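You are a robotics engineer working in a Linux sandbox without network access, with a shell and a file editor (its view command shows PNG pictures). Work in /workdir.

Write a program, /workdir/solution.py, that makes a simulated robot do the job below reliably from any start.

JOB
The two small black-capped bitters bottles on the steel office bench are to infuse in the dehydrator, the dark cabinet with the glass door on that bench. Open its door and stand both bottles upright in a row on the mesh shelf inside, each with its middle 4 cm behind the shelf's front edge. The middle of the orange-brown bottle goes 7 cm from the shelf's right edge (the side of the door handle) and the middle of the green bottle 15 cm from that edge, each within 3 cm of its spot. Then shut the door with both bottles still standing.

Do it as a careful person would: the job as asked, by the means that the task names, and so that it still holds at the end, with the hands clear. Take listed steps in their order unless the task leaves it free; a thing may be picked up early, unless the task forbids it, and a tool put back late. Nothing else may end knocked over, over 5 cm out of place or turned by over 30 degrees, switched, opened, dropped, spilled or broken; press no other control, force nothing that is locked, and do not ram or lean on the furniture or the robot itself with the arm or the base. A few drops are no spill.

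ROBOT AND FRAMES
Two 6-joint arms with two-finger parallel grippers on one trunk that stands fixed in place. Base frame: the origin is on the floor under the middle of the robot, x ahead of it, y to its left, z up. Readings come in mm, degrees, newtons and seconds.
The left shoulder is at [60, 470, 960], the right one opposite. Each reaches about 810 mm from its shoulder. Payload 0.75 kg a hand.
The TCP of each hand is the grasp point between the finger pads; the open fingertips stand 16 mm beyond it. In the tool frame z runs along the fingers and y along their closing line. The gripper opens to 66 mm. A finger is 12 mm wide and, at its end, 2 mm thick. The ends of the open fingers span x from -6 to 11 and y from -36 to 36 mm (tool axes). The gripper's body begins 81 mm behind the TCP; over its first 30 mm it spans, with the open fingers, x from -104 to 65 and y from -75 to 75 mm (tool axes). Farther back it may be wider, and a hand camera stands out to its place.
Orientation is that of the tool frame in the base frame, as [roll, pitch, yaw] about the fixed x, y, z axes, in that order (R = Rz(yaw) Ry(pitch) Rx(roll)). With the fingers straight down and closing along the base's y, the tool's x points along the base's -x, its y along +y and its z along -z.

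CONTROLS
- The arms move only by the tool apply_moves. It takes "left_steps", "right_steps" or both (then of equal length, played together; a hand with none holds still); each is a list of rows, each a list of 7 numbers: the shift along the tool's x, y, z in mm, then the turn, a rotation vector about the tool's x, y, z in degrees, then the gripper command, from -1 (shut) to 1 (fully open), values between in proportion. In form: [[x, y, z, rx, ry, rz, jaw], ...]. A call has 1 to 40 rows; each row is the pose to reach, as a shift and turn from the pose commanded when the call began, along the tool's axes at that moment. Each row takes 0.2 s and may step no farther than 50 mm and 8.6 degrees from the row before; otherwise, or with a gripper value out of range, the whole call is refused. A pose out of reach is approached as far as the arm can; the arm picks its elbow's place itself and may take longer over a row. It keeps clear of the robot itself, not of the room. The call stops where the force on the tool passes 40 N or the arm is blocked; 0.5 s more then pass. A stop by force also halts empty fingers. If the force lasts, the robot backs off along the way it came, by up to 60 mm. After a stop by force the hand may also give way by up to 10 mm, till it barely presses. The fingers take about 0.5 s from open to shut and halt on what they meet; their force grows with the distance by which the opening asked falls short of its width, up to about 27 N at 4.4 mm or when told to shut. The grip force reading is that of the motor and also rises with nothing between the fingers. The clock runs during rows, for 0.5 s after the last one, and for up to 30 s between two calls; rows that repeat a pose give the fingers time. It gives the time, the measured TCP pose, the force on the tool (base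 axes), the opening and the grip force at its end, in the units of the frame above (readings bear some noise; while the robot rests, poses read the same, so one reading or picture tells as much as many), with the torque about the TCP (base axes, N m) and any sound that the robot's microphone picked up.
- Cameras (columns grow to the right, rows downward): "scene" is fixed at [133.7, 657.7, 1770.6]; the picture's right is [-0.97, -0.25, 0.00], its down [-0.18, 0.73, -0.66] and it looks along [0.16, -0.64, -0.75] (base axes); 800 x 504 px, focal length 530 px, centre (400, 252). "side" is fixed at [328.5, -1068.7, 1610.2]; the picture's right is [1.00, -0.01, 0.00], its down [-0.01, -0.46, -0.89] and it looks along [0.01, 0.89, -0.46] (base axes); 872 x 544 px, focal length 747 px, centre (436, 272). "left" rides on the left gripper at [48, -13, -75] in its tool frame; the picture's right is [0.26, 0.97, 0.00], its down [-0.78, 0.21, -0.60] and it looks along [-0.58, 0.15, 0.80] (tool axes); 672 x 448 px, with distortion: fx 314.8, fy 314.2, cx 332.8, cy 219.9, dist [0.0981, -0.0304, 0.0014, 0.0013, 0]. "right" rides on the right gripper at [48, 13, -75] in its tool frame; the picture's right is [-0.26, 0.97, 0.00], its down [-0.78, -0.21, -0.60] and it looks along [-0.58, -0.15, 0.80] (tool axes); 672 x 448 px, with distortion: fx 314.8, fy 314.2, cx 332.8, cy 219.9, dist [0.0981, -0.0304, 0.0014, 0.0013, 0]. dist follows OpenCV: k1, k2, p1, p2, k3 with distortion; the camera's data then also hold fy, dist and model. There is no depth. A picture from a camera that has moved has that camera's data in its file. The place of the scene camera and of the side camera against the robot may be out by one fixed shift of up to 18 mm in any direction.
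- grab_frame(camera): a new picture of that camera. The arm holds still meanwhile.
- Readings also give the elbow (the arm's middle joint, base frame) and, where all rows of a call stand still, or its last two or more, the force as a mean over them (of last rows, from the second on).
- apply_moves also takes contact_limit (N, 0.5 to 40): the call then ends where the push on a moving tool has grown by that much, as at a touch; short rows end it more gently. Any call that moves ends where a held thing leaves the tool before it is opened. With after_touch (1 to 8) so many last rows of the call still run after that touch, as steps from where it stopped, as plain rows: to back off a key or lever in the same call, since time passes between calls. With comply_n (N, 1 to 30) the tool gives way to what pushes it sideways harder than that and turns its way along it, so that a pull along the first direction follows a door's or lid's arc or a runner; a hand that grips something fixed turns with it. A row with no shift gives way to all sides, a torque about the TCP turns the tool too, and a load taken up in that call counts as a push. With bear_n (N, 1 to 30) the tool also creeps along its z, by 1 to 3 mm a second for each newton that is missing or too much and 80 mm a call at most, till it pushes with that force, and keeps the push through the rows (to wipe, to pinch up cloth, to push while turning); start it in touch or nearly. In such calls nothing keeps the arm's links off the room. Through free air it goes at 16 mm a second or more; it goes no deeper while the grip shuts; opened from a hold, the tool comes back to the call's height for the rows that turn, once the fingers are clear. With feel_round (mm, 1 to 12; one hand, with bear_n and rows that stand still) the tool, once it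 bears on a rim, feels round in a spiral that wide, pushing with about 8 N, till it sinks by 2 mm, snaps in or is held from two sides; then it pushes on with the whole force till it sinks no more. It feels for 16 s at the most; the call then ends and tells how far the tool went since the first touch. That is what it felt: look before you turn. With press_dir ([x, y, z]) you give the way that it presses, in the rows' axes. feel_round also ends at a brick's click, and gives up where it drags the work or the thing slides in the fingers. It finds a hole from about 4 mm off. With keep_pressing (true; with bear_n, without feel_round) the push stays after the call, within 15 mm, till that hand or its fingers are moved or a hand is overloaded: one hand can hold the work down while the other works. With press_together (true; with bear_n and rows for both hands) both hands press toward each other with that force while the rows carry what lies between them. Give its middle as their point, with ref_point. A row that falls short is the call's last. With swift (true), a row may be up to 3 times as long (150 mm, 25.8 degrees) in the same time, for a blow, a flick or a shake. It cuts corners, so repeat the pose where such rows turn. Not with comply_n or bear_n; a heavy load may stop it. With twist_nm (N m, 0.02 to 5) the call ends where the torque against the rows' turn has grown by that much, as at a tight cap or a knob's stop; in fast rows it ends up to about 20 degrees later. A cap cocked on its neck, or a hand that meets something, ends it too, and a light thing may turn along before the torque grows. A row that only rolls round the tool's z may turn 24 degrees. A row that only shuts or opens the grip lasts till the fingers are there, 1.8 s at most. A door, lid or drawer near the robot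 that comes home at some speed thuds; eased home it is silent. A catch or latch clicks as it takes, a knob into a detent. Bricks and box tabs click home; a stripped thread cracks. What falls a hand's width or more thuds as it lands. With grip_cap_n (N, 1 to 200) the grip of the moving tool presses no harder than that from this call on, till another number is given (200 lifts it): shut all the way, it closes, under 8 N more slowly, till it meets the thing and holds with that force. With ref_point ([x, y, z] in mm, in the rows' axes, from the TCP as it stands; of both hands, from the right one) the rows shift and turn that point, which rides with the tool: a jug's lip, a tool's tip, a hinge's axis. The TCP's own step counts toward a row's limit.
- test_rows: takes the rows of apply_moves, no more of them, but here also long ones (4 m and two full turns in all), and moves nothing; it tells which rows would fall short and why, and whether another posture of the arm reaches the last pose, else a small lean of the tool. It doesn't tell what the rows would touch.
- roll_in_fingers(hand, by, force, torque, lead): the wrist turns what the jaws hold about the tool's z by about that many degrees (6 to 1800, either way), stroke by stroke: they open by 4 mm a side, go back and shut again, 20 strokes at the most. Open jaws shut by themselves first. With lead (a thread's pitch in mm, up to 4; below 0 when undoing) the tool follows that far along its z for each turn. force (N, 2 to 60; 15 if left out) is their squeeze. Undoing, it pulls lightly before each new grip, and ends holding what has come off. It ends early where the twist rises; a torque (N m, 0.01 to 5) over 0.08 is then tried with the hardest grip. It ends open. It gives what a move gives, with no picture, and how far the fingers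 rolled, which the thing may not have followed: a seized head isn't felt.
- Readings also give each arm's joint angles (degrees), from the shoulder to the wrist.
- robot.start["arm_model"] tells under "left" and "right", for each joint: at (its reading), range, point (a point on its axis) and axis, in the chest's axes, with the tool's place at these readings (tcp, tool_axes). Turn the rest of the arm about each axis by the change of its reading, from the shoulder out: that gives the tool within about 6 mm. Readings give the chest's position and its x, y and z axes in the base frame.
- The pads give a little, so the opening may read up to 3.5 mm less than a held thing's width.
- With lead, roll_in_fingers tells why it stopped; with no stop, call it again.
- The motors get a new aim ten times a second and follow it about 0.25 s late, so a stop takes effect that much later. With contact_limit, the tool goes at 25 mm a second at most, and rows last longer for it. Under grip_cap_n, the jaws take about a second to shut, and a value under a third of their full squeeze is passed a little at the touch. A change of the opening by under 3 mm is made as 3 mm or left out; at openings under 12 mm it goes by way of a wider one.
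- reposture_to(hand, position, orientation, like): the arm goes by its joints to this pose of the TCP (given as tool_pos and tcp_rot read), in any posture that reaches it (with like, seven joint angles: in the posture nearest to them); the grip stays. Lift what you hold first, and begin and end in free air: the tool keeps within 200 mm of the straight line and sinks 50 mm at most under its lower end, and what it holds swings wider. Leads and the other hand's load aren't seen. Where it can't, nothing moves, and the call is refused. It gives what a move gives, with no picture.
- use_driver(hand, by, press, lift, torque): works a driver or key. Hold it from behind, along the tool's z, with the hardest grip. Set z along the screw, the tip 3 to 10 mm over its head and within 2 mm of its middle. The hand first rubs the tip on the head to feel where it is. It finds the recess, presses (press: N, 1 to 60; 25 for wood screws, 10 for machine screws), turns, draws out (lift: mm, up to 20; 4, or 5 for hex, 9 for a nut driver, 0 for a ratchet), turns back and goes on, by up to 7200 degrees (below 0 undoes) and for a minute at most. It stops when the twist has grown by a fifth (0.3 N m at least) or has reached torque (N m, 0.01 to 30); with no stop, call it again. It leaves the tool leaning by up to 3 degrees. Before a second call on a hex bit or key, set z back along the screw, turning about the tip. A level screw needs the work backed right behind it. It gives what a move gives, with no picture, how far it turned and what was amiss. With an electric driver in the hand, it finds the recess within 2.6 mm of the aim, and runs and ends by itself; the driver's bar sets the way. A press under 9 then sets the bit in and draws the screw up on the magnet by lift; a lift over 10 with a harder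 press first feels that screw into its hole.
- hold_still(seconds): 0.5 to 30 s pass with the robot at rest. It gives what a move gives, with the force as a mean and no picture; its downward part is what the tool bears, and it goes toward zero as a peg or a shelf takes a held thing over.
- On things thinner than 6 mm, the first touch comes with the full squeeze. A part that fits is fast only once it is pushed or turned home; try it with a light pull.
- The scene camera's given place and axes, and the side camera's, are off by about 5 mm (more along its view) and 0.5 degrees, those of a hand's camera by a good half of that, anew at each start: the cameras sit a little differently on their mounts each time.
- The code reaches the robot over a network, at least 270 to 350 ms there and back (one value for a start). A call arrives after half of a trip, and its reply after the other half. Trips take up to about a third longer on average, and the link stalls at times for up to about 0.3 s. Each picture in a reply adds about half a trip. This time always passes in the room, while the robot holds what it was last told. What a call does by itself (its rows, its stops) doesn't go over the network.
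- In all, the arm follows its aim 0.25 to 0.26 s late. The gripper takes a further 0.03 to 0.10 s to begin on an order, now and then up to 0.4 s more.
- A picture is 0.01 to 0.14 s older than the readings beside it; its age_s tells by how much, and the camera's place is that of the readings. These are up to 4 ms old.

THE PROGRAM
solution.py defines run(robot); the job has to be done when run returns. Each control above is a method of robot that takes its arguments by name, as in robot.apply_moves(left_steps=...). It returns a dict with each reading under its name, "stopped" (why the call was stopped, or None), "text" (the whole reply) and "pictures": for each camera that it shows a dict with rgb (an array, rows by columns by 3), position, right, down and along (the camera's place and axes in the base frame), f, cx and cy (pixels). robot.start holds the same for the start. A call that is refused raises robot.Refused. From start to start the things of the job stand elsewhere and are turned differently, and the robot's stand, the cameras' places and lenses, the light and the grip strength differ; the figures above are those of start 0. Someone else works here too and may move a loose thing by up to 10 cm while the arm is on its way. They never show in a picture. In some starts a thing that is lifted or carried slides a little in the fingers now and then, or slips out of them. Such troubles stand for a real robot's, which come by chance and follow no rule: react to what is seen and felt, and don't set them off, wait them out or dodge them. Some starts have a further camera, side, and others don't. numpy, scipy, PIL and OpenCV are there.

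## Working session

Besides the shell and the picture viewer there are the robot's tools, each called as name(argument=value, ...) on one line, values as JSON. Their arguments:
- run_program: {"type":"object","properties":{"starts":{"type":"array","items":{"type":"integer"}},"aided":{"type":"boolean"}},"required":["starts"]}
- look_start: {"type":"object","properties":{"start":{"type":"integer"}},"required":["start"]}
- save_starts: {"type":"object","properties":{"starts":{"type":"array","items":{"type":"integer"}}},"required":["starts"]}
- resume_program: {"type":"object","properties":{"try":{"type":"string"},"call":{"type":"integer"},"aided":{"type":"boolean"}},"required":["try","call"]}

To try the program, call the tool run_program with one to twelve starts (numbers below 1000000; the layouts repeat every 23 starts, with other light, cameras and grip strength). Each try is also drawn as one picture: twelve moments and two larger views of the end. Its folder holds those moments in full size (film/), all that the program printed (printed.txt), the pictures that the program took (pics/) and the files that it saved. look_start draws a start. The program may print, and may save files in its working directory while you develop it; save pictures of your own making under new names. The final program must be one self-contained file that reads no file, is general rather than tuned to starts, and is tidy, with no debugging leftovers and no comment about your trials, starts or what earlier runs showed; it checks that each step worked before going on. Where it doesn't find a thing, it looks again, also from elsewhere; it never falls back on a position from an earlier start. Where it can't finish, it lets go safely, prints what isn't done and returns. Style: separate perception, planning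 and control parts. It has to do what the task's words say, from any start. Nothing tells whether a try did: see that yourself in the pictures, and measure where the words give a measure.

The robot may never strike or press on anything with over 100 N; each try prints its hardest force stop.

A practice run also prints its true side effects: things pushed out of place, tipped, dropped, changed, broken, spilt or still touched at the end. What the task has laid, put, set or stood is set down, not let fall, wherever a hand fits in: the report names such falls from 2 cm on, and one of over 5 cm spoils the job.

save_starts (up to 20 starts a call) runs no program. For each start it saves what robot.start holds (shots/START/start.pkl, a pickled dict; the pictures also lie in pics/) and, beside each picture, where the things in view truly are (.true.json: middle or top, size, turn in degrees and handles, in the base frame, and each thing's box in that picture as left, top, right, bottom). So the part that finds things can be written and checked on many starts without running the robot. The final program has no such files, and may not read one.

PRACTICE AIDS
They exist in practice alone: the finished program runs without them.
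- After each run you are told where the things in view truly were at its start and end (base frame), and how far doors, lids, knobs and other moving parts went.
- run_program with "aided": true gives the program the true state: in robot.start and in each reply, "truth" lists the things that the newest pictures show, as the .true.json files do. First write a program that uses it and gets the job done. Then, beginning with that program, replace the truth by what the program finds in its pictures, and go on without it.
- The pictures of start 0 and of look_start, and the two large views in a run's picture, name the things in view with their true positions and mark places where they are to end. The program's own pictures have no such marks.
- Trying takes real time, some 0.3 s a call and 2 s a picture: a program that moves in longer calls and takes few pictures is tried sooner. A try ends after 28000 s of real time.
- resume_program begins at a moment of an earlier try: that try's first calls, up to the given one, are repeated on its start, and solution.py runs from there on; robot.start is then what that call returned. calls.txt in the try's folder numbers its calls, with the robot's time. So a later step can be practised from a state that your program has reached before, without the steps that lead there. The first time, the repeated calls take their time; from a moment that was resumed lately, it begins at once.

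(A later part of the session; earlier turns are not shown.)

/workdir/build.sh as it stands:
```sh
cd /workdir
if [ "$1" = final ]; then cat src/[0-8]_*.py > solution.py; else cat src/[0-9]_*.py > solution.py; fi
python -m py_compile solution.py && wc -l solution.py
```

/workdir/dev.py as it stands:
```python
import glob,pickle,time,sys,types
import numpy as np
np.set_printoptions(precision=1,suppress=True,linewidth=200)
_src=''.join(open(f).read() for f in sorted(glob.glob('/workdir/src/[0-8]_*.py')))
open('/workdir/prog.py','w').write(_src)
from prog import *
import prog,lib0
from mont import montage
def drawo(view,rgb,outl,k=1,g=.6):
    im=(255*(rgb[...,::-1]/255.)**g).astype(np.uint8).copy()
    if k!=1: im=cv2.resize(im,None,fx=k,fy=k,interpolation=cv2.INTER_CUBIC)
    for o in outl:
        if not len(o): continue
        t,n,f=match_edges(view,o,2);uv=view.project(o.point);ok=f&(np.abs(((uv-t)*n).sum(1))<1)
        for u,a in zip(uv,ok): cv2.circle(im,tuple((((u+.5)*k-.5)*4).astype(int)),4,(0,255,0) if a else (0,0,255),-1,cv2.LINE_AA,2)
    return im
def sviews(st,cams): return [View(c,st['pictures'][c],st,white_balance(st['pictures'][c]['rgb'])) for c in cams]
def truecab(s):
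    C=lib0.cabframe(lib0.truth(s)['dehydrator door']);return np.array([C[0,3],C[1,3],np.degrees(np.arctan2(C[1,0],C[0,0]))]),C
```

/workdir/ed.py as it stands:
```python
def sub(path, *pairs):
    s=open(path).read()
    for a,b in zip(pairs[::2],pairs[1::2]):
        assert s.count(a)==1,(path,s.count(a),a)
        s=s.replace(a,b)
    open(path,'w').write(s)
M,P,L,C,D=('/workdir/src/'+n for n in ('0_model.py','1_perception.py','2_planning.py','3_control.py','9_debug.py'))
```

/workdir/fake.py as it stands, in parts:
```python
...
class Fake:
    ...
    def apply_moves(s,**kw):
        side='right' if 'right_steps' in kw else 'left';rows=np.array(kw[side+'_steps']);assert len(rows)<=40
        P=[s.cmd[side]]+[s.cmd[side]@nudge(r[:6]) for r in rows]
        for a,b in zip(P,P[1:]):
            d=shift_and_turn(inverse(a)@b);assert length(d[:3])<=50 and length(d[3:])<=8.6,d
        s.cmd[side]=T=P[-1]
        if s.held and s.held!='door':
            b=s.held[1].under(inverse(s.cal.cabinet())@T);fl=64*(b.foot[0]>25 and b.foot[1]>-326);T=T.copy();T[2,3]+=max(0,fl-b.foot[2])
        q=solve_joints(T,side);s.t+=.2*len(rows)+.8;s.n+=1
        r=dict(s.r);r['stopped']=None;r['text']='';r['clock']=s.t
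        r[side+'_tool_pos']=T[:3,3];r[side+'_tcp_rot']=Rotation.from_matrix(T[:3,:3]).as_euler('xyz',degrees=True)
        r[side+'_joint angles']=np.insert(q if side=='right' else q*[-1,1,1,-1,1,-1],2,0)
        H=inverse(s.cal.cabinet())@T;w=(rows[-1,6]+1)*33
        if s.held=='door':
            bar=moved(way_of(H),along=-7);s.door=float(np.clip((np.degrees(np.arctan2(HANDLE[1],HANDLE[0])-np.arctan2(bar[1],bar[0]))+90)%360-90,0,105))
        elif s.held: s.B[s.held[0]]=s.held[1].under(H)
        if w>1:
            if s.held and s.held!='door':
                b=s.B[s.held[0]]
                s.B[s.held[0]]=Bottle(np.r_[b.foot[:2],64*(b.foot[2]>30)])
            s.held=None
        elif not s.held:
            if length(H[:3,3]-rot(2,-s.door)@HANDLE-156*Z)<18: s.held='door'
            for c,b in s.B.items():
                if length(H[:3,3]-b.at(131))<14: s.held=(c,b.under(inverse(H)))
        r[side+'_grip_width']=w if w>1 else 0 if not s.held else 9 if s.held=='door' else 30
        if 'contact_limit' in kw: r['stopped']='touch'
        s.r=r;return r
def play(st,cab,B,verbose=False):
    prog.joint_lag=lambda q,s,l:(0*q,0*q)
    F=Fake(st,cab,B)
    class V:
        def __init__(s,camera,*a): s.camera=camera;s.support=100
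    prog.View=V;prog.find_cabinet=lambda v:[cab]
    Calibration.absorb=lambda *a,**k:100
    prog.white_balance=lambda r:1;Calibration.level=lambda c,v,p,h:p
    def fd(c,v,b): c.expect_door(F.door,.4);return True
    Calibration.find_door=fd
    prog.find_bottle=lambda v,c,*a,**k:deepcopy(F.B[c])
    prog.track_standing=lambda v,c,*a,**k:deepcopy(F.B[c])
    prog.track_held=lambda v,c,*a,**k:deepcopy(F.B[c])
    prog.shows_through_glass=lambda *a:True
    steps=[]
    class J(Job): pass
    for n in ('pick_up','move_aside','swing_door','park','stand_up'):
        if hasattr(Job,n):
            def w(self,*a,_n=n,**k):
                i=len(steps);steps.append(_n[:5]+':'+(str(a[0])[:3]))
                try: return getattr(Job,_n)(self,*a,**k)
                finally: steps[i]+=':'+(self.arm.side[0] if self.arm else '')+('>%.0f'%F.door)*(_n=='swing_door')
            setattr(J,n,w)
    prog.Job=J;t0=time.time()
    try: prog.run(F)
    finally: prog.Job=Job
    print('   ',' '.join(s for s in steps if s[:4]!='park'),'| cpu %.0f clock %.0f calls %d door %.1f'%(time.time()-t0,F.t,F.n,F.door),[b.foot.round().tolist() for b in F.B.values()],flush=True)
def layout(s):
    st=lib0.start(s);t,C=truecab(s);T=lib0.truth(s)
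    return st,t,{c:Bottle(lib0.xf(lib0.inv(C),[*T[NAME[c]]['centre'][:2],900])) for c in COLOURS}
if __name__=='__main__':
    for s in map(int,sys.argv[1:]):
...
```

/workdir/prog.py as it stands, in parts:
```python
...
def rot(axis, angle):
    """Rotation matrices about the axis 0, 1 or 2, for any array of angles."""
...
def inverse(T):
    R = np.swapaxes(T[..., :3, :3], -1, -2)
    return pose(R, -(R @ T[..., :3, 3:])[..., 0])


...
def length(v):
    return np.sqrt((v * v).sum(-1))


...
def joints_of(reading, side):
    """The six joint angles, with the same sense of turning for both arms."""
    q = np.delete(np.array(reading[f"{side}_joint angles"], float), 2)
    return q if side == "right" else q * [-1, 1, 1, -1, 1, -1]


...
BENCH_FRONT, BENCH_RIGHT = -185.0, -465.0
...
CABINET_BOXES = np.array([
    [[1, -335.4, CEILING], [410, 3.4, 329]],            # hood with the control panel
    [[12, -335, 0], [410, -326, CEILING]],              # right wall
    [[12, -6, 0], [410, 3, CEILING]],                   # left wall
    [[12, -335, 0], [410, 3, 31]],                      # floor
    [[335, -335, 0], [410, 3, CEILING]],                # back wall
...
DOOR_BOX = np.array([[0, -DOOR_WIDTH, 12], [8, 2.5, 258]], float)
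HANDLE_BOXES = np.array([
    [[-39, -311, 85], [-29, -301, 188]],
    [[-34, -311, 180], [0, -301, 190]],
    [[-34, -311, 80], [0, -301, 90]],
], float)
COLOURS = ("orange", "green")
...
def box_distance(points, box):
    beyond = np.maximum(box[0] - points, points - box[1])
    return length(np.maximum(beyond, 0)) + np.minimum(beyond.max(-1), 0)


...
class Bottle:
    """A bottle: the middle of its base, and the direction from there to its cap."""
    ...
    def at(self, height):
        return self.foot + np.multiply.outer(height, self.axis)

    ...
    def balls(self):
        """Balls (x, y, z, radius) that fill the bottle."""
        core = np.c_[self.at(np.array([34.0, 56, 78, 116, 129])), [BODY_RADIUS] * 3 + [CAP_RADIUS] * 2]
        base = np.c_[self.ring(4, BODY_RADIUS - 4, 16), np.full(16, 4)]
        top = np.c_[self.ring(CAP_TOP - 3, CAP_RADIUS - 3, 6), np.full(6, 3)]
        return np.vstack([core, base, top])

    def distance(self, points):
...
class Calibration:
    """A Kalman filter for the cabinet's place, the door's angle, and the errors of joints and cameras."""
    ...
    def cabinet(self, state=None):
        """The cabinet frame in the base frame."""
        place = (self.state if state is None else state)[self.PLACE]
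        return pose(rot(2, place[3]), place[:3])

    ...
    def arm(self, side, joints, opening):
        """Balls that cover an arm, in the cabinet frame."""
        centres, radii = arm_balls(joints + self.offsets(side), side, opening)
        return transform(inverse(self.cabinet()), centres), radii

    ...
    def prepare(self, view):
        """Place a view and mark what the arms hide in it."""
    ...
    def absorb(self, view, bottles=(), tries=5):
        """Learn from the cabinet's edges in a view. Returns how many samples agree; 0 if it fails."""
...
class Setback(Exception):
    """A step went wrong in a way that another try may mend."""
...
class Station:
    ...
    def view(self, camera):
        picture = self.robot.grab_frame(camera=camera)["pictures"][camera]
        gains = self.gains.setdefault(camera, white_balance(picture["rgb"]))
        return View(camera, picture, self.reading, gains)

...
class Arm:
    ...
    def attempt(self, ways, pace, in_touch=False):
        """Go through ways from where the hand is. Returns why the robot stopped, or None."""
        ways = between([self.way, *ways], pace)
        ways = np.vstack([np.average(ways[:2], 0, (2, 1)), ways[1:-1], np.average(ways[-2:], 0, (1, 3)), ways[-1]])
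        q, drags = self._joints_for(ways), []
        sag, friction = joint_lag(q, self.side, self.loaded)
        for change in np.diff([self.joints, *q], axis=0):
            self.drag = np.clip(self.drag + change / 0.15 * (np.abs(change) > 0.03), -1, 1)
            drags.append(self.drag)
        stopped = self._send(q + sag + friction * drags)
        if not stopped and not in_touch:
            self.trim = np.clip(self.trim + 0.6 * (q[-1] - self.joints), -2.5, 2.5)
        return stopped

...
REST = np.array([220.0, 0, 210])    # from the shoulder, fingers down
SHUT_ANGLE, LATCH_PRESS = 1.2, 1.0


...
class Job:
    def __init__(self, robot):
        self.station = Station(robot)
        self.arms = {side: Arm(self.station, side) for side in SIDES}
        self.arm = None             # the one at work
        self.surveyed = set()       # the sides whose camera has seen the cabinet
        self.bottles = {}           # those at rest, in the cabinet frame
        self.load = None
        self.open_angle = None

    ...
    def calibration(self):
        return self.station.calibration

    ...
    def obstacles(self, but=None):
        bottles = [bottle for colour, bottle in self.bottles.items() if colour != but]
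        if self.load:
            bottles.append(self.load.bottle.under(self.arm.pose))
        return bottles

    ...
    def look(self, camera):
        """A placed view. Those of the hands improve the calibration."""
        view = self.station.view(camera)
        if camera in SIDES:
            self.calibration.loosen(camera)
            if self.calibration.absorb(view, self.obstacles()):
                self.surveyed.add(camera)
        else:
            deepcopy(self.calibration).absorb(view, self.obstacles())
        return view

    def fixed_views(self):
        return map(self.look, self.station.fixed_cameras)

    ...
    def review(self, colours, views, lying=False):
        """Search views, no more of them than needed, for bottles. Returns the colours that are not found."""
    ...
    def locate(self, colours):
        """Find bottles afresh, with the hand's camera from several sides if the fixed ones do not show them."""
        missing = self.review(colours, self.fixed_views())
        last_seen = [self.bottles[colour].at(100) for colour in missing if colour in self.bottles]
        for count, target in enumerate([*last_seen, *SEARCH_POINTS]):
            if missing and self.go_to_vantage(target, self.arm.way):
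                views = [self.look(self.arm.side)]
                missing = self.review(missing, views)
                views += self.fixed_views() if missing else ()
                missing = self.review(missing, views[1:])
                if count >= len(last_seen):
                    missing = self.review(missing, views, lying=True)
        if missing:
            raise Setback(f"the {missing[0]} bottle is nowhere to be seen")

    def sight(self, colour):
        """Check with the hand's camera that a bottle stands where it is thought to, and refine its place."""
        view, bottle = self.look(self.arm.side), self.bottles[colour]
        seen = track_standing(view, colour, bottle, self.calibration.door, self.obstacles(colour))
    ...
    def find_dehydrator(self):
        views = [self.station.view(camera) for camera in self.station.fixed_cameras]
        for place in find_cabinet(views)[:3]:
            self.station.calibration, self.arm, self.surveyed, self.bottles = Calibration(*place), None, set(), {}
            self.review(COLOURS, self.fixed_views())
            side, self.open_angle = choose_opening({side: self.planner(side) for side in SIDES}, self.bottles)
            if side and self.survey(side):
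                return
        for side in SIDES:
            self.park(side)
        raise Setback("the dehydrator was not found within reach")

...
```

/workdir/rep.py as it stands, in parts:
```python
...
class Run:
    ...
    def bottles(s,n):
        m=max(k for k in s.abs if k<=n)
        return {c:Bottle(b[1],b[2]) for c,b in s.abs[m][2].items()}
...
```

View /workdir/v/a.png

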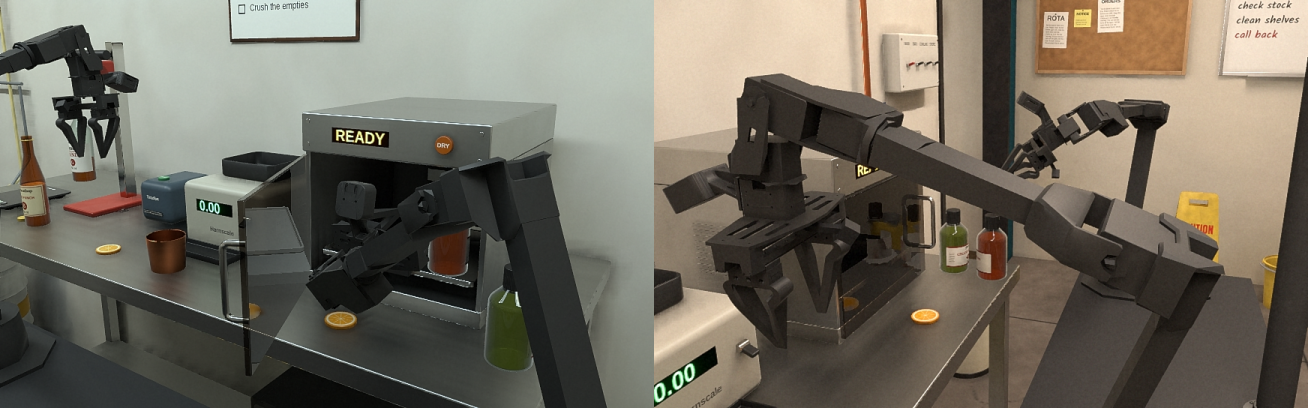

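```bash
cd /workdir && python - <<'E'
from ed import *
sub(C,'''        self.surveyed = set()       # the sides whose camera has seen the cabinet
''','''        self.surveyed = set()       # the sides whose camera has seen the cabinet
        self.fits = {}              # for each fixed camera, the support and the calibration of its best fit
''',
'''        """A placed view. Those of the hands improve the calibration."""''','''        """A placed view. Those of the hands improve the calibration; a fixed camera keeps to its best fit."""''',
'''            deepcopy(self.calibration).absorb(view, self.obstacles())
''','''            trial = deepcopy(self.calibration)
            former = self.fits.get(camera, (WEAKEST_FIT, self.calibration))
            self.fits[camera] = max(former, (trial.absorb(view, self.obstacles()), trial), key=lambda fit: fit[0])
            self.fits[camera][1].prepare(view)
''',
'''SHUT_ANGLE, LATCH_PRESS = 1.2, 1.0''','''SHUT_ANGLE, LATCH_PRESS = 1.2, 1.0
WEAKEST_FIT = 60                    # edge samples''',
'''            self.station.calibration, self.arm, self.surveyed, self.bottles = Calibration(*place), None, set(), {}
''','''            self.station.calibration, self.arm = Calibration(*place), None
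            self.surveyed, self.fits, self.bottles = set(), {}, {}
''',
'''        """Find bottles afresh, with the hand's camera from several sides if the fixed ones do not show them."""
        missing = self.review(colours, self.fixed_views())
        last_seen''','''        """Find bottles afresh. Where the fixed cameras do not simply confirm one, the hand's looks from near by."""
        before = dict(self.bottles)
        outside = [colour for colour in self.outside() if colour in colours]
        seen = set(outside) - set(self.review(outside, self.fixed_views()))
        confirmed = [colour for colour in seen & set(before)
                     if length(self.bottles[colour].foot - before[colour].foot) < 12]
        missing = [colour for colour in colours if colour not in confirmed]
        last_seen''',
'''            raise Setback(f"the {missing[0]} bottle is nowhere to be seen")
''','''            raise Setback(f"the {missing[0]} bottle is nowhere to be seen")
        for colour in colours:
            if not self.bottles[colour].upright:
                raise Setback(f"the {colour} bottle has fallen over")
''',
'''-2.5, 2.5)''','''-2, 2)''')
E
cat > mc.py <<'E'
"""Planner check: one bottle is moved by up to 10 cm when the hand first comes near it (or near the handle)."""
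from fake import *
import fake,io,contextlib
def trial(seed):
    rnd=np.random.default_rng(seed);s=int(rnd.integers(23));st,t,B=layout(s);c=COLOURS[rnd.integers(2)];when=rnd.integers(3);info={}
    orig=Fake.apply_moves
    def am(F,**kw):
        r=orig(F,**kw);side='right' if 'right_steps' in kw else 'left'
        p=(inverse(F.cal.cabinet())@F.cmd[side])[:3,3]
        near=[F.n>=3,length(p-F.B[c].at(130))<110 and not F.held,F.door>50 and not F.held][when]
        if near and not info:
            for _ in range(500):
                d=rot(2,rnd.uniform(0,360))@X*rnd.uniform(40,100);f=F.B[c].foot+d
                o=[b for k,b in F.B.items() if k!=c][0];balls=Bottle(f).balls()
                gap=min(min((box_distance(balls[:,:3],b)-balls[:,3]).min() for b in CABINET_BOXES),min((box_distance(balls[:,:3]@rot(2,-F.door),b)-balls[:,3]).min() for b in (DOOR_BOX,*HANDLE_BOXES)))
                cs,rs=F.cal.arm(side,joints_of(r,side),66)
                if f[0]>BENCH_FRONT+30 and f[1]>BENCH_RIGHT+30 and length(f-o.foot)>73 and gap>4 and (Bottle(f).distance(cs)-rs).min()>5: break
            else: return r
            F.B[c]=Bottle(f);info['f']=f
        return r
    Fake.apply_moves=am;out=io.StringIO()
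    try:
        with contextlib.redirect_stdout(out): play(st,t,B)
    except Exception as e: out.write('CRASH '+repr(e))
    Fake.apply_moves=orig;o=out.getvalue()
    ok='Done' in o
    print(seed,'L',s,c,when,info.get('f',0*X)[:2].round(),'ok %d'%o.count('Setback') if ok else 'FAIL other %s\n'%[b.foot[:2].round() for b in layout(s)[2].values()]+o[-420:],flush=True)
if __name__=='__main__':
    for k in range(int(sys.argv[1]),int(sys.argv[2])): trial(k)
E
export OMP_NUM_THREADS=1 OPENBLAS_NUM_THREADS=1; python -c "import dev"; (timeout 560 python mc.py 0 20 > v/m1.txt 2>&1 &) ; sleep 3; timeout 555 python mc.py 20 40 > v/m2.txt 2>&1; sleep 10; cat v/m1.txt v/m2.txt | grep -c " ok"; cat v/m1.txt v/m2.txt | grep -v " ok [01]" | cut -c1-250
```

```text
0
0 L 19 green 1 [0. 0.] FAIL other [array([-145., -345.]), array([ -48., -376.])]
CRASH AttributeError("'V' object has no attribute 'given'")
1 L 10 green 2 [0. 0.] FAIL other [array([-145., -379.]), array([ -29., -369.])]
CRASH AttributeError("'V' object has no attribute 'given'")
2 L 19 orange 0 [0. 0.] FAIL other [array([-145., -345.]), array([ -48., -376.])]
CRASH AttributeError("'V' object has no attribute 'given'")
3 L 18 orange 0 [0. 0.] FAIL other [array([-145., -397.]), array([ -31., -380.])]
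CRASH AttributeError("'V' object has no attribute 'given'")
4 L 16 green 2 [0. 0.] FAIL other [array([-156., -386.]), array([ -62., -410.])]
CRASH AttributeError("'V' object has no attribute 'given'")
5 L 15 green 0 [0. 0.] FAIL other [array([-139., -344.]), array([ -52., -375.])]
CRASH AttributeError("'V' object has no attribute 'given'")
6 L 10 green 1 [0. 0.] FAIL other [array([-145., -379.]), array([ -29., -369.])]
CRASH AttributeError("'V' object has no attribute 'given'")
7 L 21 green 2 [0. 0.] FAIL other [array([-139., -391.]), array([ -55., -377.])]
CRASH AttributeError("'V' object has no attribute 'given'")
8 L 16 orange 0 [0. 0.] FAIL other [array([-156., -386.]), array([ -62., -410.])]
CRASH AttributeError("'V' object has no attribute 'given'")
9 L 9 green 2 [0. 0.] FAIL other [array([-145., -380.]), array([ -55., -385.])]
CRASH AttributeError("'V' object has no attribute 'given'")
10 L 17 green 0 [0. 0.] FAIL other [array([-145., -384.]), array([ -55., -389.])]
CRASH AttributeError("'V' object has no attribute 'given'")
11 L 3 orange 2 [0. 0.] FAIL other [array([-154., -419.]), array([ -36., -384.])]
CRASH AttributeError("'V' object has no attribute 'given'")
12 L 14 orange 2 [0. 0.] FAIL other [array([-161., -340.]), array([ -55., -364.])]
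CRASH AttributeError("'V' object has no attribute 'given'")
13 L 20 green 2 [0. 0.] FAIL other [array([-145., -365.]), array([ -53., -398.])]
CRASH AttributeError("'V' object has no attribute 'given'")
14 L 3 green 1 [0. 0.] FAIL other [array([-154., -419.]), array([ -36., -384.])]
CRASH AttributeError("'V' object has no attribute 'given'")
15 L 21 green 2 [0. 0.] FAIL other [array([-139., -391.]), array([ -55., -377.])]
CRASH AttributeError("'V' object has no attribute 'given'")
16 L 12 green 2 [0. 0.] FAIL other [array([-145., -392.]), array([ -16., -407.])]
CRASH AttributeError("'V' object has no attribute 'given'")
17 L 17 green 0 [0. 0.] FAIL other [array([-145., -384.]), array([ -55., -389.])]
CRASH AttributeError("'V' object has no attribute 'given'")
18 L 20 orange 0 [0. 0.] FAIL other [array([-145., -365.]), array([ -53., -398.])]
CRASH AttributeError("'V' object has no attribute 'given'")
19 L 13 orange 1 [0. 0.] FAIL other [array([-153., -365.]), array([ -37., -371.])]
CRASH AttributeError("'V' object has no attribute 'given'")
20 L 20 orange 0 [0. 0.] FAIL other [array([-145., -365.]), array([ -53., -398.])]
CRASH AttributeError("'V' object has no attribute 'given'")
21 L 6 green 1 [0. 0.] FAIL other [array([-161., -339.]), array([ -32., -364.])]
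CRASH AttributeError("'V' object has no attribute 'given'")
22 L 17 orange 1 [0. 0.] FAIL other [array([-145., -384.]), array([ -55., -389.])]
CRASH AttributeError("'V' object has no attribute 'given'")
23 L 0 green 1 [0. 0.] FAIL other [array([-145., -376.]), array([ -37., -380.])]
CRASH AttributeError("'V' object has no attribute 'given'")
24 L 8 orange 2 [0. 0.] FAIL other [array([-150., -368.]), array([ -63., -400.])]
CRASH AttributeError("'V' object has no attribute 'given'")
25 L 11 orange 2 [0. 0.] FAIL other [array([-158., -378.]), array([ -69., -367.])]
CRASH AttributeError("'V' object has no attribute 'given'")
26 L 19 orange 1 [0. 0.] FAIL other [array([-145., -345.]), array([ -48., -376.])]
CRASH AttributeError("'V' object has no attribute 'given'")
27 L 0 green 0 [0. 0.] FAIL other [array([-145., -376.]), array([ -37., -380.])]
CRASH AttributeError("'V' object has no attribute 'given'")
28 L 15 green 0 [0. 0.] FAIL other [array([-139., -344.]), array([ -52., -375.])]
CRASH AttributeError("'V' object has no attribute 'given'")
29 L 21 orange 1 [0. 0.] FAIL other [array([-139., -391.]), array([ -55., -377.])]
CRASH AttributeError("'V' object has no attribute 'given'")
30 L 2 orange 2 [0. 0.] FAIL other [array([-145., -375.]), array([ -49., -386.])]
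CRASH AttributeError("'V' object has no attribute 'given'")
31 L 12 green 1 [0. 0.] FAIL other [array([-145., -392.]), array([ -16., -407.])]
CRASH AttributeError("'V' object has no attribute 'given'")
32 L 20 orange 2 [0. 0.] FAIL other [array([-145., -365.]), array([ -53., -398.])]
CRASH AttributeError("'V' object has no attribute 'given'")
33 L 20 orange 1 [0. 0.] FAIL other [array([-145., -365.]), array([ -53., -398.])]
CRASH AttributeError("'V' object has no attribute 'given'")
34 L 1 orange 0 [0. 0.] FAIL other [array([-145., -340.]), array([ -27., -355.])]
CRASH AttributeError("'V' object has no attribute 'given'")
35 L 2 orange 2 [0. 0.] FAIL other [array([-145., -375.]), array([ -49., -386.])]
CRASH AttributeError("'V' object has no attribute 'given'")
36 L 8 orange 1 [0. 0.] FAIL other [array([-150., -368.]), array([ -63., -400.])]
CRASH AttributeError("'V' object has no attribute 'given'")
37 L 3 green 1 [0. 0.] FAIL other [array([-154., -419.]), array([ -36., -384.])]
CRASH AttributeError("'V' object has no attribute 'given'")
38 L 5 orange 0 [0. 0.] FAIL other [array([-140., -403.]), array([ -25., -425.])]
CRASH AttributeError("'V' object has no attribute 'given'")
39 L 22 green 0 [0. 0.] FAIL other [array([-145., -396.]), array([ -55., -401.])]
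CRASH AttributeError("'V' object has no attribute 'given'")
```

```bash
cd /workdir && python - <<'E'
from ed import *
sub('fake.py',"    steps=[]\n","    Calibration.prepare=lambda *a:None\n    steps=[]\n")
E
cat > pm.sh <<'E'
# pm.sh first last: moved-bottle trials on two cores
export OMP_NUM_THREADS=1 OPENBLAS_NUM_THREADS=1; cd /workdir; python -c "import dev"; m=$((($1+$2)/2))
timeout 560 python mc.py $1 $m > v/m1.txt 2>&1 &
sleep 3; timeout 555 python mc.py $m $2 > v/m2.txt 2>&1; wait
cat v/m1.txt v/m2.txt | grep -c " ok"; cat v/m1.txt v/m2.txt | grep -v " ok [01]" | uniq | cut -c1-200 | head -40
E
sh pm.sh 0 40
```

```text
40
```

```bash
cd /workdir && sh pm.sh 40 84
```

```text
44
```

```bash
cd /workdir && sh pm.sh 84 128
```

```text
44
```

```bash
cd /workdir && head -5 v/m1.txt; sh build.sh
```

```text
84 L 15 green 0 [ -86. -421.] ok 0
85 L 16 orange 2 [-147. -307.] ok 0
86 L 22 green 0 [  -9. -413.] ok 0
87 L 14 green 0 [ -62. -422.] ok 1
88 L 11 orange 2 [-131. -326.] ok 0
2085 solution.py
```

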